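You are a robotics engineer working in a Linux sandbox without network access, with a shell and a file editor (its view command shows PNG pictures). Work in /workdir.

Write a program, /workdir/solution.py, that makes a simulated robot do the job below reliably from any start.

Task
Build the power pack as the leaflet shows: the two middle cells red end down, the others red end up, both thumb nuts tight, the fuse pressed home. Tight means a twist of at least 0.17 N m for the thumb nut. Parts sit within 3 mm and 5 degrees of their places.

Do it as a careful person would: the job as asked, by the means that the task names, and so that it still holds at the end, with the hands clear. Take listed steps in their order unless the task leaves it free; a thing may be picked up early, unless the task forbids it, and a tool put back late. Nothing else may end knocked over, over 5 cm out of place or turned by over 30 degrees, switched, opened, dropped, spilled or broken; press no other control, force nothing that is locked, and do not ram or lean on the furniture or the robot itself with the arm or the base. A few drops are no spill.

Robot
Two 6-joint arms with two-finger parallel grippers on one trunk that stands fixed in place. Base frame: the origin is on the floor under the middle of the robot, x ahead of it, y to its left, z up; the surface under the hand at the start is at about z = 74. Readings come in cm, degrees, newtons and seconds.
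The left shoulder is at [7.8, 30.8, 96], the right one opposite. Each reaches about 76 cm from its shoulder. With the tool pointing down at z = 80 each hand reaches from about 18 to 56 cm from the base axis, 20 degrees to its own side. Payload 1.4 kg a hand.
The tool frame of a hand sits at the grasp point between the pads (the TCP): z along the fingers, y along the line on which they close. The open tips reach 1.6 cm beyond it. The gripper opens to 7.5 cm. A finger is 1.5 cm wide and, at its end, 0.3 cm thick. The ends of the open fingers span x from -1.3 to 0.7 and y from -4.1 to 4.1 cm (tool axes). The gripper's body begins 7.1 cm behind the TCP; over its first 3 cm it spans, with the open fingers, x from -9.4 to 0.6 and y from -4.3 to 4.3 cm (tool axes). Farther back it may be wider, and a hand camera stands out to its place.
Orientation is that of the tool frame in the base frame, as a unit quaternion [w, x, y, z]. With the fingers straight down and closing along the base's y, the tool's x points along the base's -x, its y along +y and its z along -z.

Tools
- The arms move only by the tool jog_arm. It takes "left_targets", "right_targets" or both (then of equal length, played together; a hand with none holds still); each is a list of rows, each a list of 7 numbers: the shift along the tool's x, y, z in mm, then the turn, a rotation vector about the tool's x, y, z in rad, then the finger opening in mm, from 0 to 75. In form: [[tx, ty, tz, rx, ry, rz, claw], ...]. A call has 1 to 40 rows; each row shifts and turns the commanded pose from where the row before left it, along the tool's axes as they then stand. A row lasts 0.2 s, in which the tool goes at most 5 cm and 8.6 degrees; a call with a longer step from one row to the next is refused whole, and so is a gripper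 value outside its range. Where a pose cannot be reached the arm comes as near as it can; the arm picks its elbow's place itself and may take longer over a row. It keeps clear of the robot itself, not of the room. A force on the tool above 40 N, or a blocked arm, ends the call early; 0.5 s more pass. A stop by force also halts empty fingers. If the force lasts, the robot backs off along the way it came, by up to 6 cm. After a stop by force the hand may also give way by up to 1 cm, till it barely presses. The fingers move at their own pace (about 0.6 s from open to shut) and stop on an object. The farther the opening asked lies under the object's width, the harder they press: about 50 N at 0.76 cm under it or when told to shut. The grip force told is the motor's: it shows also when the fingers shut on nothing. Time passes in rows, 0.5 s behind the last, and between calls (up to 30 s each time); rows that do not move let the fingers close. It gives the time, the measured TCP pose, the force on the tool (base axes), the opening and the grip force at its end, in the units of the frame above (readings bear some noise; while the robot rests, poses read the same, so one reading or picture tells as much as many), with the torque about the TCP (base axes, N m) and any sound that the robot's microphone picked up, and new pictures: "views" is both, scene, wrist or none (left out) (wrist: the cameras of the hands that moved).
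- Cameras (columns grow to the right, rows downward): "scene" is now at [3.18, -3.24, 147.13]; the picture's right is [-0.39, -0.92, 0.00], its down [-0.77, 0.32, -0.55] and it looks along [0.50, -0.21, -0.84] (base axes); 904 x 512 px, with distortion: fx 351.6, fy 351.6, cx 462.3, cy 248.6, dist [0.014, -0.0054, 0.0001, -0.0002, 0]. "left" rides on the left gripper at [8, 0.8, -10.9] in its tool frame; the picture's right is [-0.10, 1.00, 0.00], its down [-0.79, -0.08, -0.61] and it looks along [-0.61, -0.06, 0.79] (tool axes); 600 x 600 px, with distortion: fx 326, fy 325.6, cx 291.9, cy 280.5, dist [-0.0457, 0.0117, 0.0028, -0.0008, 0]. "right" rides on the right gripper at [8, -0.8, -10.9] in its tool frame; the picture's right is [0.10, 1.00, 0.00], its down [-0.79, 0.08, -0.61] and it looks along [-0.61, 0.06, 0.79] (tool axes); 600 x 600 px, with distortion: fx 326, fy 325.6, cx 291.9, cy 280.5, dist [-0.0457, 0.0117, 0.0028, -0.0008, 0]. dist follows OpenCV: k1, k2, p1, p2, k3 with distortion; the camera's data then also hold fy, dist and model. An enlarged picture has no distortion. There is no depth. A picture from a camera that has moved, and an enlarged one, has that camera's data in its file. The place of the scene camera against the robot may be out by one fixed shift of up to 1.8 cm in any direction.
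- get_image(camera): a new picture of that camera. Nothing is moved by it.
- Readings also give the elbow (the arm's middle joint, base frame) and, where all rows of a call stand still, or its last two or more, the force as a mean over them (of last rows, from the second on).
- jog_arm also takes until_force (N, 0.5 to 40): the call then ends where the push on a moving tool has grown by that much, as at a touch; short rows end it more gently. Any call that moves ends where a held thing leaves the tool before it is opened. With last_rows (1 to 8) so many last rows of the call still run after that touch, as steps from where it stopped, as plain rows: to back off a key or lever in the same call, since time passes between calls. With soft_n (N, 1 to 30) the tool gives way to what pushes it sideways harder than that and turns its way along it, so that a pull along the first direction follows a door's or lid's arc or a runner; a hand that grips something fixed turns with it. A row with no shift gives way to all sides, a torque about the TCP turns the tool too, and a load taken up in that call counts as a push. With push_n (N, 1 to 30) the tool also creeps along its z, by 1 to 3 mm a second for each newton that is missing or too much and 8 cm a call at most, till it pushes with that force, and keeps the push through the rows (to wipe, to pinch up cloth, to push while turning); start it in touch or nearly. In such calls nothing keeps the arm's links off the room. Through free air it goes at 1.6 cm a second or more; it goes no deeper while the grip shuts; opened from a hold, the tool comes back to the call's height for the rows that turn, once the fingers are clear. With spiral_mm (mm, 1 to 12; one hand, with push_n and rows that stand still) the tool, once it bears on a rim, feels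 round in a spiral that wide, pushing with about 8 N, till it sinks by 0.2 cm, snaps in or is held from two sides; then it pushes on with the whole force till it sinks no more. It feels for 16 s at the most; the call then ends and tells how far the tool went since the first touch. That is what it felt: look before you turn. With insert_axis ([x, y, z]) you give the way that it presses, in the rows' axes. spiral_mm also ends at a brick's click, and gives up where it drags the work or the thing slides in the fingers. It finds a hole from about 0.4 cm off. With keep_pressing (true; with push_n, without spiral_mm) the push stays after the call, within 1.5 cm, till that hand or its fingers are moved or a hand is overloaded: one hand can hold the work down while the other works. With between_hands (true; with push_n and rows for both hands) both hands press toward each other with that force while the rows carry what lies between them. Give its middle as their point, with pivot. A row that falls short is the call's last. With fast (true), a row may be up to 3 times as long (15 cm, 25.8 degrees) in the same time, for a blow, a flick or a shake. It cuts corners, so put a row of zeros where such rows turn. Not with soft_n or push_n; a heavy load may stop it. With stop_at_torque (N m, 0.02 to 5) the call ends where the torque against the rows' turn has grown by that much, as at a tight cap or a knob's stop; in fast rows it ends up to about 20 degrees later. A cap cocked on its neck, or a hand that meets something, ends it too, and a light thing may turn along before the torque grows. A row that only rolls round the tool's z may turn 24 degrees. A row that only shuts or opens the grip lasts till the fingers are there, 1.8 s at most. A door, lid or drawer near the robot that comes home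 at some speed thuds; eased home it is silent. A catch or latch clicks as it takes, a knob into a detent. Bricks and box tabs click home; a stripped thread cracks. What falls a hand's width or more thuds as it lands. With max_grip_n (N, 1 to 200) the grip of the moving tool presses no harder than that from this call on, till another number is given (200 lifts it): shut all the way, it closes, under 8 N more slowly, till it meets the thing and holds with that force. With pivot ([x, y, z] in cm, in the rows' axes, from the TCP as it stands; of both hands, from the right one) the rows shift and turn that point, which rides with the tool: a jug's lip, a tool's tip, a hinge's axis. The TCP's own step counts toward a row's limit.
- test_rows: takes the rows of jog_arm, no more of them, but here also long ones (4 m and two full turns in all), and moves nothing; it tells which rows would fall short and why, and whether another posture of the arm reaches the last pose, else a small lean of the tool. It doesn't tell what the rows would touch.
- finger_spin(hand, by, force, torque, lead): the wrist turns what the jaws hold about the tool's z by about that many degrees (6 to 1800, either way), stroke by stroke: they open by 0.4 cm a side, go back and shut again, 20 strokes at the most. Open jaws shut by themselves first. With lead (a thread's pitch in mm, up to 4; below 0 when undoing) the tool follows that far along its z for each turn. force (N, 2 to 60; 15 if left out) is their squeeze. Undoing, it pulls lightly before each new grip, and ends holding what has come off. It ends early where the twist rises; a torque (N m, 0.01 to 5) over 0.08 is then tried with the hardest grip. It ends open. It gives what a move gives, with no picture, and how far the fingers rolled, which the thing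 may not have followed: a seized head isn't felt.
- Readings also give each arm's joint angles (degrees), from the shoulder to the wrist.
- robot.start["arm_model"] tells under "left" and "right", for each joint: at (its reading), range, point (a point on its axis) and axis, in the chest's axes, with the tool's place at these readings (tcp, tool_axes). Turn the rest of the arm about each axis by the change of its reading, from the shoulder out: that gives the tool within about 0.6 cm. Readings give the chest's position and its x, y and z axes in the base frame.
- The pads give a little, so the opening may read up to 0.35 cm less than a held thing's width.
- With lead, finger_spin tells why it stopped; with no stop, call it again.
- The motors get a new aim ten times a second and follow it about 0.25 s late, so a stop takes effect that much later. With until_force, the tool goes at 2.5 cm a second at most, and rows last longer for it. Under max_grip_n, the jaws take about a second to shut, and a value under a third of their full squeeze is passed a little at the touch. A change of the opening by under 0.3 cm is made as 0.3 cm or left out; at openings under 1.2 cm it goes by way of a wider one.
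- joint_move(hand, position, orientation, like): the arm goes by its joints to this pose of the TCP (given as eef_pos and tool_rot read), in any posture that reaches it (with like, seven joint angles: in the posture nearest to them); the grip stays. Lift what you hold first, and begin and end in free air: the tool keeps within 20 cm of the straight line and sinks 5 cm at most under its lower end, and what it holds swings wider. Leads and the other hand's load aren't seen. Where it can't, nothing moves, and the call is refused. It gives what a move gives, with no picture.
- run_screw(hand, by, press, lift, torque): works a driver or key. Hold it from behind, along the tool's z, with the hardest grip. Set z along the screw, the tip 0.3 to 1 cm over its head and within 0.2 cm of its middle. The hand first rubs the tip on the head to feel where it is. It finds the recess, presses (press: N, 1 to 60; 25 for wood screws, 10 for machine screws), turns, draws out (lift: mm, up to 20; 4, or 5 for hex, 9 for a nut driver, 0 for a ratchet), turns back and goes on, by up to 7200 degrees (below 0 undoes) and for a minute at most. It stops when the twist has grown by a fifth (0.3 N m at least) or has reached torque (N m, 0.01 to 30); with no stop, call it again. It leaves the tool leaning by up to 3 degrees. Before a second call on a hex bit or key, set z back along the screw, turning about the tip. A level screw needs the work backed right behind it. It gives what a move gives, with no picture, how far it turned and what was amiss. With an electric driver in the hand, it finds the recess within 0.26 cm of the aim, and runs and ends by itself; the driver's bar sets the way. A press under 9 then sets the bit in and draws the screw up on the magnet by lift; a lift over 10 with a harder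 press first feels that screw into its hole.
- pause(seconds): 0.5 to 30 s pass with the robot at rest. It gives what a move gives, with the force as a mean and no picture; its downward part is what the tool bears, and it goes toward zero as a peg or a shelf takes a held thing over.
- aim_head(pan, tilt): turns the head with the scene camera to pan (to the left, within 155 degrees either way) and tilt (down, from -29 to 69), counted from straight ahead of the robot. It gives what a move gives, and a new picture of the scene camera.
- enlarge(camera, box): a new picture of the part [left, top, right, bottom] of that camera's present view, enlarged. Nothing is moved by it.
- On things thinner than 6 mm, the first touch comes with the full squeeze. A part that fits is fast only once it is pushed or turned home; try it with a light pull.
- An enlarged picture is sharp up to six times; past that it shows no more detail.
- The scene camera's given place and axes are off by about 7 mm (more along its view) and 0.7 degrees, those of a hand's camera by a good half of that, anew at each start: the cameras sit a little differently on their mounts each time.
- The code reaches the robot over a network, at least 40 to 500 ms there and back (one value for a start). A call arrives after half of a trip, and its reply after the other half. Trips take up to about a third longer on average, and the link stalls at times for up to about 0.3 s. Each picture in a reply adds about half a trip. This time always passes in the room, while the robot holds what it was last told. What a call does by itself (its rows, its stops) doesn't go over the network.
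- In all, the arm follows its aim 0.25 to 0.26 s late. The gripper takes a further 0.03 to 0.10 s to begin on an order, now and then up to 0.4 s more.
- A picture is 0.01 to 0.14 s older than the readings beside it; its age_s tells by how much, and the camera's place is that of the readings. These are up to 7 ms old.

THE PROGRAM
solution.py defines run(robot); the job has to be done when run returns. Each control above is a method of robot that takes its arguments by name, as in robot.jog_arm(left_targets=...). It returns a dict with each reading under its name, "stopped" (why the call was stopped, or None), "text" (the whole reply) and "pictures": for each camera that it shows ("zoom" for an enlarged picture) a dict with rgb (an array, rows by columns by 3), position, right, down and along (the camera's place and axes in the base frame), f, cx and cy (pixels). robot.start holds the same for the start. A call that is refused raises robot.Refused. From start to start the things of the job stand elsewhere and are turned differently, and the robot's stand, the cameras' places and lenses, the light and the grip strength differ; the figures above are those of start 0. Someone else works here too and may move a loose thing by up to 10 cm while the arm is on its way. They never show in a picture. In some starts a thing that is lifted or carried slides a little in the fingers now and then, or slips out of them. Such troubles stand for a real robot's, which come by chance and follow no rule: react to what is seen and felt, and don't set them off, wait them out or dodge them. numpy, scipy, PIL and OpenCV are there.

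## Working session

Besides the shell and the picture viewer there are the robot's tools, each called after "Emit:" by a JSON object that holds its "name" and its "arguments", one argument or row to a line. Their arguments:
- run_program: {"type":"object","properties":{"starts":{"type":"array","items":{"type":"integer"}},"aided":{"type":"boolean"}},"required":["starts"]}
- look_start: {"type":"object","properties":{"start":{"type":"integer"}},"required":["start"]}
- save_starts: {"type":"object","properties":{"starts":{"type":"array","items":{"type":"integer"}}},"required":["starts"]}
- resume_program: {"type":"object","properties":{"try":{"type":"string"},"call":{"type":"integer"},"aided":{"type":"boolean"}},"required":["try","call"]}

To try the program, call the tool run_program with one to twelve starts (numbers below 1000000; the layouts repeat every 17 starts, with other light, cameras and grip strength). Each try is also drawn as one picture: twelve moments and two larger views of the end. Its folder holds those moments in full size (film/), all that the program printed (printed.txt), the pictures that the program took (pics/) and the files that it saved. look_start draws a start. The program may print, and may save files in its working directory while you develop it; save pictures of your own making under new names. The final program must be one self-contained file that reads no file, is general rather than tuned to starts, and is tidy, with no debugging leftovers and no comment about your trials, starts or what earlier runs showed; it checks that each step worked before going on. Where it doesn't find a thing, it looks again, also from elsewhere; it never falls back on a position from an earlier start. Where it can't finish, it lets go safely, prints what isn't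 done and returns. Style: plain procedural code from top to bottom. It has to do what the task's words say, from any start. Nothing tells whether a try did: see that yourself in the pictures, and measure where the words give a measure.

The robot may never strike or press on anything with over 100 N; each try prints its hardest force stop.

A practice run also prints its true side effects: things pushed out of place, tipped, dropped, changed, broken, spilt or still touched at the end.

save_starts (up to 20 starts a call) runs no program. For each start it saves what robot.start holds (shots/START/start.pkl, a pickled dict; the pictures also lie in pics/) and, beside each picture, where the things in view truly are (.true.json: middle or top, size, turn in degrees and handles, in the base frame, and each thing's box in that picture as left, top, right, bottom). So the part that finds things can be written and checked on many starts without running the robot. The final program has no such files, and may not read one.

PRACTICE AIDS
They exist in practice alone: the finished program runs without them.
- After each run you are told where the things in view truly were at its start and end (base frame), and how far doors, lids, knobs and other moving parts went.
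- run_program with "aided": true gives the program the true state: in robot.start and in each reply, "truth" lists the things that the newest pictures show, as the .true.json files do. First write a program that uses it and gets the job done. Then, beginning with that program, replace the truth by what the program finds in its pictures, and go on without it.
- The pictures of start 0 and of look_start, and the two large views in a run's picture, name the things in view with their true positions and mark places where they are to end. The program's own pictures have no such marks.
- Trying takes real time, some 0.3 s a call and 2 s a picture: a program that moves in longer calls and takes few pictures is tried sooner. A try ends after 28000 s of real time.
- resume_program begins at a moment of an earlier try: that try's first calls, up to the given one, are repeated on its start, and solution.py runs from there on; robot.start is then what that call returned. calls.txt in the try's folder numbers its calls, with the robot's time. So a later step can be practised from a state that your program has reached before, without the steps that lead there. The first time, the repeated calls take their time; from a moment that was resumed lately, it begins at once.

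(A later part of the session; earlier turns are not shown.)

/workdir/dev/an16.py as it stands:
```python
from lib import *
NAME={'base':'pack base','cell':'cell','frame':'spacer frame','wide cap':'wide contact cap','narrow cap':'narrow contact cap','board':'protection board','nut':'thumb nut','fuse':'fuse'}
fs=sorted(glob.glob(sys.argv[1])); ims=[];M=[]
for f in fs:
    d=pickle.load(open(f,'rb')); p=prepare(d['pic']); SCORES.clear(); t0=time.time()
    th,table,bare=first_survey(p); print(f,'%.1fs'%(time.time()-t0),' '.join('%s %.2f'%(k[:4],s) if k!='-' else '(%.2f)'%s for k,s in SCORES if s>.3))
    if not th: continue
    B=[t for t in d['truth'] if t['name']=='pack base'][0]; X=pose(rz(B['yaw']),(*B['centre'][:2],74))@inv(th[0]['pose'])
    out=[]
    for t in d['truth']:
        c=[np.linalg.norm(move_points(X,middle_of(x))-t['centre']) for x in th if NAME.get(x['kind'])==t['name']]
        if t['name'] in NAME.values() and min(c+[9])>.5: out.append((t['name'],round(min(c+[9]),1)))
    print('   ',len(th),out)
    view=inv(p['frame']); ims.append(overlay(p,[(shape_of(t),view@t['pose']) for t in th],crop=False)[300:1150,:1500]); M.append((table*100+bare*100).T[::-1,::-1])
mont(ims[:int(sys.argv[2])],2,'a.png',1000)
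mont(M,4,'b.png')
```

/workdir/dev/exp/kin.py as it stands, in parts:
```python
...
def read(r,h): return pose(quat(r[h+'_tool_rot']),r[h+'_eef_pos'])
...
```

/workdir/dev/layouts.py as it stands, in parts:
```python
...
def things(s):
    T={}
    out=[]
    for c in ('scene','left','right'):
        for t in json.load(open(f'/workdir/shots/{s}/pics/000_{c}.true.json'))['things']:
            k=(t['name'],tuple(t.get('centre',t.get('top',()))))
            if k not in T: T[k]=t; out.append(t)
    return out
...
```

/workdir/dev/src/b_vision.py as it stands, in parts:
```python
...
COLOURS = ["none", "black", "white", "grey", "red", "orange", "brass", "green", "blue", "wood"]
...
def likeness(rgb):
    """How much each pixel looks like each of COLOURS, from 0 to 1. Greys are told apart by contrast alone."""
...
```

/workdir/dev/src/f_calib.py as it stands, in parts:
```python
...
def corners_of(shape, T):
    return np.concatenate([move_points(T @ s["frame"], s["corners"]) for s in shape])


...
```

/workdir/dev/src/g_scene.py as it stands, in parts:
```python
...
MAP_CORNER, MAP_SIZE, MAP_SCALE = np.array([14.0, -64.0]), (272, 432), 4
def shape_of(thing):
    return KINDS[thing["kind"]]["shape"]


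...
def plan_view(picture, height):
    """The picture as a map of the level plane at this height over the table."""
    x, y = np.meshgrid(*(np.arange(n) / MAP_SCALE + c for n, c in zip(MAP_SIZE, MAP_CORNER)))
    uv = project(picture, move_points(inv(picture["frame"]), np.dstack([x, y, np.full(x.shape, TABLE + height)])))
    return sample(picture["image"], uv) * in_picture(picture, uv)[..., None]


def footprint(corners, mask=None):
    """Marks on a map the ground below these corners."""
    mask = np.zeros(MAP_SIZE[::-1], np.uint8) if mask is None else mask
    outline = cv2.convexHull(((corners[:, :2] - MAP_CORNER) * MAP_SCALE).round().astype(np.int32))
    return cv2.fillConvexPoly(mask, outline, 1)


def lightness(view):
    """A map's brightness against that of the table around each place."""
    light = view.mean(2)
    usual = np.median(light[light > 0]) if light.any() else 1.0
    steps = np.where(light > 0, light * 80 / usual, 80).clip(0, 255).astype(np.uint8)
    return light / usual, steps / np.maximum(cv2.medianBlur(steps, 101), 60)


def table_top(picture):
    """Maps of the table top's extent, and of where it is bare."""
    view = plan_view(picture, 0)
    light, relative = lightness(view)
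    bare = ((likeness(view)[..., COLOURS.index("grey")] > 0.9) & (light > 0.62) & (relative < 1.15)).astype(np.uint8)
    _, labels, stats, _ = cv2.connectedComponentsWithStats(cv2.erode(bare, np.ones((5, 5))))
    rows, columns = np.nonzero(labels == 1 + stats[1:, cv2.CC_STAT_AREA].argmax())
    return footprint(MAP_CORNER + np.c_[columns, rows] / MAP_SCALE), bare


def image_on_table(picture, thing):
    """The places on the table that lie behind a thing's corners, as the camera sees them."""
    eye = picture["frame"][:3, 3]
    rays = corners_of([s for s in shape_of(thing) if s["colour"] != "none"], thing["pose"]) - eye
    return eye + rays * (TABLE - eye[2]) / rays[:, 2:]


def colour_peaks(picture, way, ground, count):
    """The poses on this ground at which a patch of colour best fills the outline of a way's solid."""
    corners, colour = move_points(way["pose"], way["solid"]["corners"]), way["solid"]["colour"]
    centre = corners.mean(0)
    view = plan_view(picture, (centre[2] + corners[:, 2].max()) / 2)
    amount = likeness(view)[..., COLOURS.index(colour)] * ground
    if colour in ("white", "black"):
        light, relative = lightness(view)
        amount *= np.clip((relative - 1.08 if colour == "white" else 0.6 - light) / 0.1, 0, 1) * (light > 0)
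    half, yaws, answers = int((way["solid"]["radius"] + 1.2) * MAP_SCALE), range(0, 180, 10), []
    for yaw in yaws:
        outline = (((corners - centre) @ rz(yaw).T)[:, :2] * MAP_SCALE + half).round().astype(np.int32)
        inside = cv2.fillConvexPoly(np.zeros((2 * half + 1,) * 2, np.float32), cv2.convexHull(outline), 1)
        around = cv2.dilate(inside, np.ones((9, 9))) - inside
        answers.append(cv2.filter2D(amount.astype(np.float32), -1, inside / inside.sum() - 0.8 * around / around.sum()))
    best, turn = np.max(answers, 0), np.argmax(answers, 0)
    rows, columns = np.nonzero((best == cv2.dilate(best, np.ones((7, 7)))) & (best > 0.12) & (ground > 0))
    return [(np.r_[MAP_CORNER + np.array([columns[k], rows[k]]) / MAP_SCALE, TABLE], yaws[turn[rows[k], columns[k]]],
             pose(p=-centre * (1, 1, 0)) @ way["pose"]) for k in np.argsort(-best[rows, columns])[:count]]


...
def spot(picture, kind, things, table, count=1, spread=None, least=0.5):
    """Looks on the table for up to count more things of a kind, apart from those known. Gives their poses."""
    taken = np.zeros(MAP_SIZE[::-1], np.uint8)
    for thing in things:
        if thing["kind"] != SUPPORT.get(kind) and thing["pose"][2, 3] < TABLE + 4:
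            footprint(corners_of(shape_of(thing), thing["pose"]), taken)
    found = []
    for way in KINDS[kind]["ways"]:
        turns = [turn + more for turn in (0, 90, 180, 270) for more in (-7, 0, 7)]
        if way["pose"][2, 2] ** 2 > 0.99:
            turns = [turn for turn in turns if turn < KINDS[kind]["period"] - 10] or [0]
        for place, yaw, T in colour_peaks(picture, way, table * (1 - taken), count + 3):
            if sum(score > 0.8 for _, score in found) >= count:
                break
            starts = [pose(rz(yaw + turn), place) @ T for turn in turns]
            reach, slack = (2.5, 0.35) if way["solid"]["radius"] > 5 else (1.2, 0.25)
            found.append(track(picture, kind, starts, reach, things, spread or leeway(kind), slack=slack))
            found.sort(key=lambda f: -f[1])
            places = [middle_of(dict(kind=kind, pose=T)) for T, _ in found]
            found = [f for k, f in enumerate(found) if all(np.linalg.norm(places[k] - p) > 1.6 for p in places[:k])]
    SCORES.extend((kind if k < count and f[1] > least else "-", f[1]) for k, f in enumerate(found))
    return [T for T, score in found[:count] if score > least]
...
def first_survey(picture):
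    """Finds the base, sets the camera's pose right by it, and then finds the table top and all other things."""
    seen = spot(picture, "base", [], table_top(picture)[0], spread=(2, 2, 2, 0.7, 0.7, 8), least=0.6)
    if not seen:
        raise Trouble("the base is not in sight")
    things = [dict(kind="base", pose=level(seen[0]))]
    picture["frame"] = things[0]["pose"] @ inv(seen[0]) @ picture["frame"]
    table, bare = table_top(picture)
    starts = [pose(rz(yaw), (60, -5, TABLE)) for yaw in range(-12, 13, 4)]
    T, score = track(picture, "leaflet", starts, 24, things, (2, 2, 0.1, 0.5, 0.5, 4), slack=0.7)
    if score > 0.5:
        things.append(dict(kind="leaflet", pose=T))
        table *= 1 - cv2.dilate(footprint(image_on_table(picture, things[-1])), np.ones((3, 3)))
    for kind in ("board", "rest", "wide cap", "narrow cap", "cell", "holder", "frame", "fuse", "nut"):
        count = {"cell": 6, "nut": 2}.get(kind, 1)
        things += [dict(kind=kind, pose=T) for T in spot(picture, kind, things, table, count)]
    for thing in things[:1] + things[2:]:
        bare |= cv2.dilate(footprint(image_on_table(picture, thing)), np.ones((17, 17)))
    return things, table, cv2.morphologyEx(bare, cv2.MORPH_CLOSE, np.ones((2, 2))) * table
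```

View /workdir/dev/c.png

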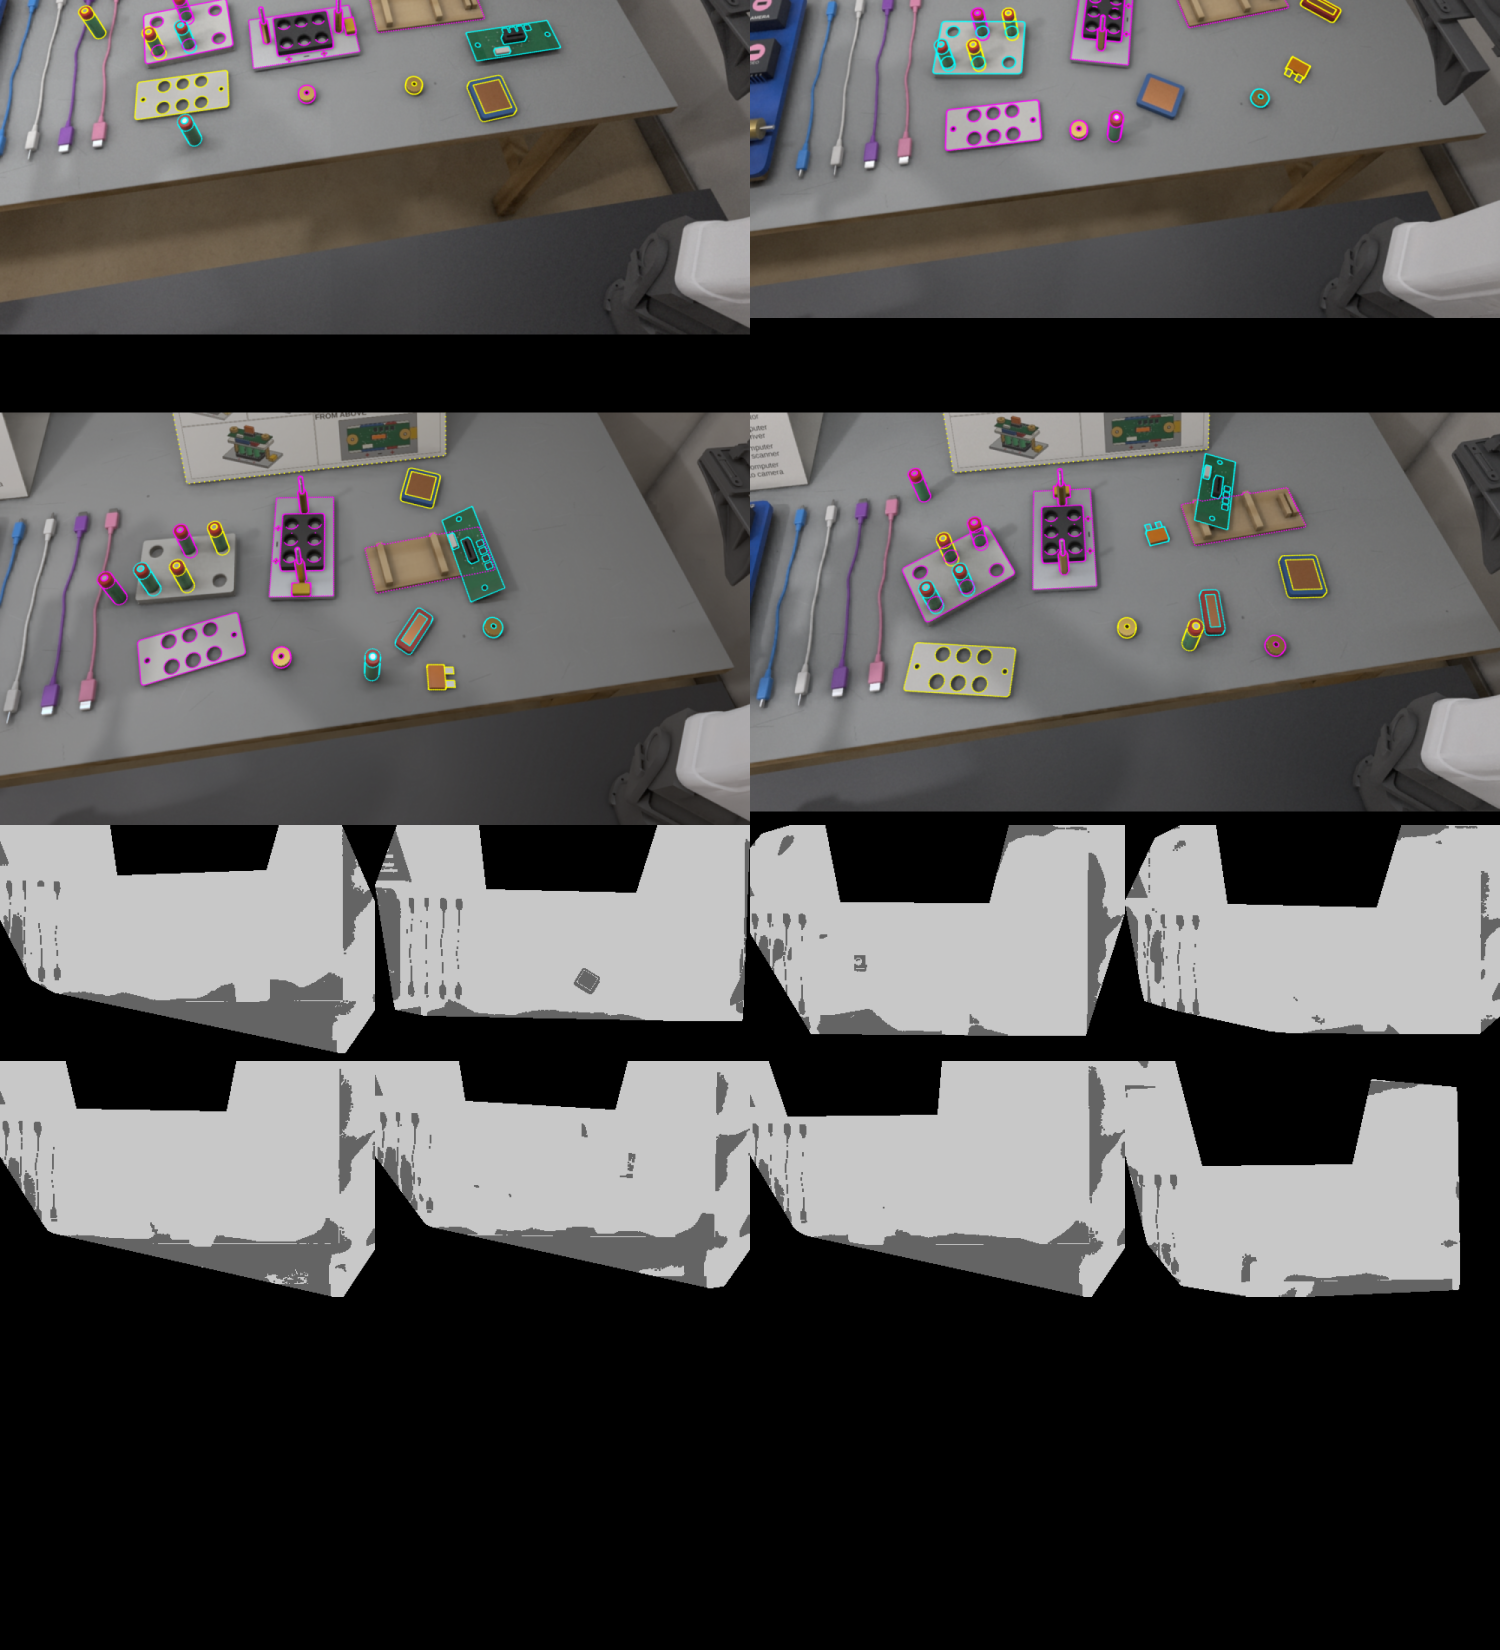

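```bash
cd /workdir/dev; python3 - <<'E'
s=open('src/g_scene.py').read()
a=s.index('def lightness'); b=s.index('def image_on_table')
s=s[:a]+'''def lightness(view):
    light = view.mean(2)
    return light / (np.median(light[light > 0]) if light.any() else 1.0)


def bare_ground(picture):
    """A map of where the picture shows an even grey, as of the bare table."""
    view = plan_view(picture, 0)
    light = cv2.GaussianBlur(lightness(view), (0, 0), 0.8)
    slope = np.hypot(*np.gradient(np.log(light + 0.1)))
    return ((likeness(view)[..., COLOURS.index("grey")] > 0.9) & (light > 0.6) & (slope < 0.035)).astype(np.uint8)


def largest_patch(mask):
    _, labels, stats, _ = cv2.connectedComponentsWithStats(cv2.morphologyEx(mask, cv2.MORPH_OPEN, np.ones((7, 7))))
    return (labels == 1 + stats[1:, cv2.CC_STAT_AREA].argmax()).astype(np.uint8)


def table_top(picture):
    rows, columns = np.nonzero(largest_patch(bare_ground(picture)))
    return footprint(MAP_CORNER + np.c_[columns, rows] / MAP_SCALE)


'''+s[b:]
s=s.replace('''        light, relative = lightness(view)
        amount *= np.clip((relative - 1.08 if colour == "white" else 0.6 - light) / 0.1, 0, 1) * (light > 0)
''','''        light = lightness(view)
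        steps = np.where((light > 0) & (ground > 0), light * 80, 80).clip(0, 255).astype(np.uint8)
        brighter = steps / np.maximum(cv2.medianBlur(steps, 81), 40) - 1
        amount *= np.clip(brighter / 0.2 if colour == "white" else (0.6 - light) / 0.1, 0, 1) * (light > 0)
''')
s=s.replace("inside / inside.sum() - 0.8 * around","inside / inside.sum() - around").replace("count + 3)","count + 5)")
s=s.replace('''(2.5, 0.35) if way["solid"]["radius"] > 5''','''(4.5, 0.4) if way["solid"]["radius"] > 5''')
s=s.replace("table_top(picture)[0]","table_top(picture)").replace("table, bare = table_top(picture)","table, bare = table_top(picture), bare_ground(picture)")
s=s.replace('''    for thing in things[:1] + things[2:]:
        bare |= cv2.dilate(footprint(image_on_table(picture, thing)), np.ones((17, 17)))
    return things, table, cv2.morphologyEx(bare, cv2.MORPH_CLOSE, np.ones((2, 2))) * table''','''    for thing in things:
        shade = np.r_[image_on_table(picture, thing), corners_of(shape_of(thing), thing["pose"])]
        bare |= cv2.dilate(footprint(shade), np.ones((17, 17))) * (thing["kind"] != "leaflet")
    return things, table, largest_patch(cv2.medianBlur(bare, 7) * table)''')
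open('src/g_scene.py','w').write(s)
E
python3 an16.py '../runs/01[12]_*/ov.pkl' 4
```

```text
../runs/011_start0/ov.pkl 5.8s base 0.83 boar 0.94 rest 0.90 wide 0.96 narr 0.99 cell 0.93 cell 0.93 cell 0.91 cell 0.76 cell 0.75 cell 0.74 hold 0.97 fram 1.00 fuse 0.93 nut 0.77 nut 0.74 (0.41) (0.34)
    17 []
../runs/011_start1/ov.pkl 6.0s base 0.88 boar 0.87 rest 0.93 wide 1.00 narr 0.99 cell 0.94 cell 0.82 cell 0.74 cell 0.74 cell 0.73 cell 0.73 hold 0.97 fram 1.00 fuse 0.92 nut 0.78 nut 0.72 (0.42)
    17 [('protection board', np.float64(0.6))]
../runs/012_start19/ov.pkl 6.6s base 0.90 boar 0.94 rest 0.89 wide 0.97 narr 0.93 cell 0.91 cell 0.77 cell 0.73 cell 0.73 cell 0.73 cell 0.70 hold 0.96 fram 1.00 fuse 0.85 nut 0.82 nut 0.64
    17 []
../runs/012_start20/ov.pkl 8.5s base 0.89 boar 0.94 rest 0.93 wide 0.96 narr 0.94 cell 0.87 cell 0.73 fuse 0.96 nut 0.76 nut 0.73 (0.35)
    11 [('cell', 9), ('cell', np.float64(5.1)), ('cell', np.float64(6.9)), ('cell', np.float64(4.6)), ('spacer frame', 9)]
../runs/012_start21/ov.pkl 7.2s base 0.90 boar 0.91 rest 0.94 wide 0.98 narr 0.99 cell 0.95 cell 0.78 cell 0.76 cell 0.76 cell 0.76 cell 0.75 fram 1.00 fuse 0.87 nut 0.78 nut 0.74
    16 []
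../runs/012_start23/ov.pkl 7.2s base 0.85 boar 0.93 rest 0.94 wide 0.98 narr 0.93 cell 0.93 cell 0.92 cell 0.81 cell 0.74 (0.33) fram 1.00 fuse 0.81 nut 0.76 nut 0.66 (0.54) (0.36)
    14 [('cell', 9), ('cell', np.float64(5.2))]
../runs/012_start24/ov.pkl 8.9s base 0.82 boar 0.89 rest 0.90 wide 0.94 cell 0.93 cell 0.87 fuse 0.90 nut 0.73 nut 0.69 (0.33)
    10 [('cell', 9), ('cell', 9), ('cell', 9), ('cell', 9), ('spacer frame', 9), ('narrow contact cap', 9)]
../runs/012_start26/ov.pkl 7.9s base 0.82 boar 0.94 rest 0.93 wide 0.98 narr 0.92 cell 0.86 cell 0.76 cell 0.74 cell 0.70 cell 0.69 cell 0.69 hold 0.96 fram 1.00 (0.34) fuse 0.79 nut 0.84 nut 0.66
    17 [('cell', np.float64(0.5)), ('cell', np.float64(0.6))]
```

View /workdir/dev/b.png

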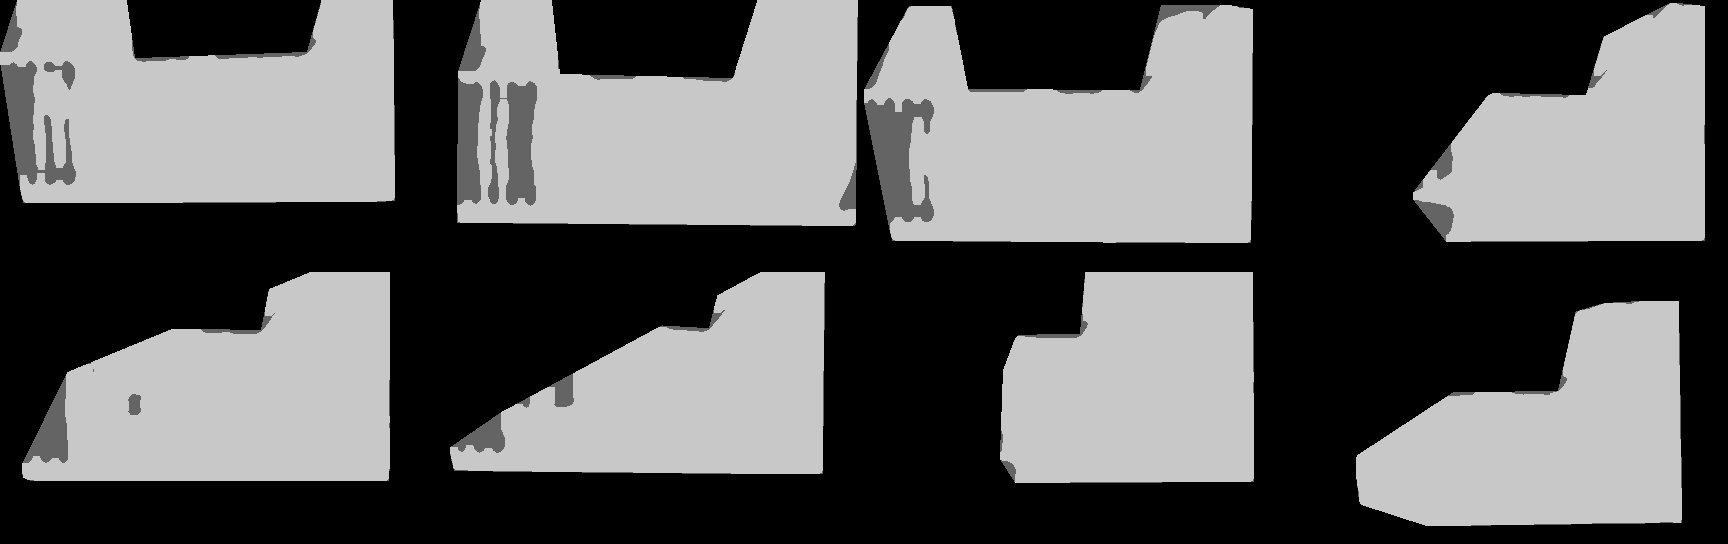

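```bash
cd /workdir/dev; python3 - <<'E'
s=open('src/g_scene.py').read()
a=s.index('def table_top'); b=s.index('def image_on_table')
s=s[:a]+'''def table_top(picture):
    """A map of the ground behind the table's front edge."""
    patch = largest_patch(bare_ground(picture))
    return np.maximum.accumulate(np.broadcast_to(patch.max(0), patch.shape), axis=1)


'''+s[b:]
open('src/g_scene.py','w').write(s)
E
python3 an16.py '../runs/01[12]_*/ov.pkl' 4
```

```text
../runs/011_start0/ov.pkl 6.1s base 0.83 boar 0.94 rest 0.90 wide 0.96 narr 0.99 cell 0.93 cell 0.93 cell 0.91 cell 0.76 cell 0.75 cell 0.74 hold 0.97 fram 1.00 fuse 0.93 nut 0.77 nut 0.74 (0.41) (0.34)
    17 []
../runs/011_start1/ov.pkl 6.3s base 0.88 boar 0.87 rest 0.93 wide 1.00 (0.36) narr 0.99 cell 0.94 cell 0.82 cell 0.74 cell 0.74 cell 0.73 cell 0.73 hold 0.97 fram 1.00 fuse 0.92 nut 0.78 nut 0.72 (0.43) (0.42)
    17 [('protection board', np.float64(0.6))]
../runs/012_start19/ov.pkl 7.2s base 0.90 boar 0.94 rest 0.89 wide 0.97 narr 0.93 cell 0.91 cell 0.77 cell 0.73 cell 0.73 cell 0.73 cell 0.70 hold 0.96 fram 1.00 fuse 0.85 nut 0.82 nut 0.64
    17 []
../runs/012_start20/ov.pkl 7.5s base 0.89 boar 0.94 rest 0.93 wide 0.96 (0.32) narr 0.94 cell 0.87 cell 0.87 cell 0.75 cell 0.73 cell 0.72 cell 0.72 hold 0.97 (0.38) fram 0.58 (0.35) (0.31) fuse 0.96 nut 0.76 nut 0.73 (0.35)
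    17 [('spacer frame', np.float64(2.8))]
../runs/012_start21/ov.pkl 5.9s base 0.90 boar 0.91 rest 0.94 wide 0.98 narr 0.99 cell 0.95 cell 0.78 cell 0.76 cell 0.76 cell 0.76 cell 0.75 hold 0.98 fram 1.00 fuse 0.87 nut 0.78 nut 0.74
    17 []
../runs/012_start23/ov.pkl 5.9s base 0.85 boar 0.93 rest 0.94 wide 0.98 narr 0.93 cell 0.93 cell 0.93 cell 0.92 cell 0.81 cell 0.75 cell 0.74 hold 0.99 fram 1.00 fuse 0.81 nut 0.76 nut 0.66 (0.54) (0.36)
    17 []
../runs/012_start24/ov.pkl 6.8s base 0.82 boar 0.89 rest 0.90 wide 0.94 narr 0.89 cell 0.93 cell 0.93 cell 0.87 cell 0.76 cell 0.75 cell 0.75 hold 0.98 (0.53) fram 1.00 fuse 0.90 nut 0.73 nut 0.69 (0.33)
    17 []
../runs/012_start26/ov.pkl 8.2s base 0.82 boar 0.94 rest 0.93 wide 0.98 narr 0.92 cell 0.87 cell 0.76 cell 0.74 cell 0.70 cell 0.69 cell 0.69 hold 0.96 fram 1.00 fuse 0.79 nut 0.84 nut 0.66
    17 [('cell', np.float64(0.5)), ('cell', np.float64(0.6))]
```

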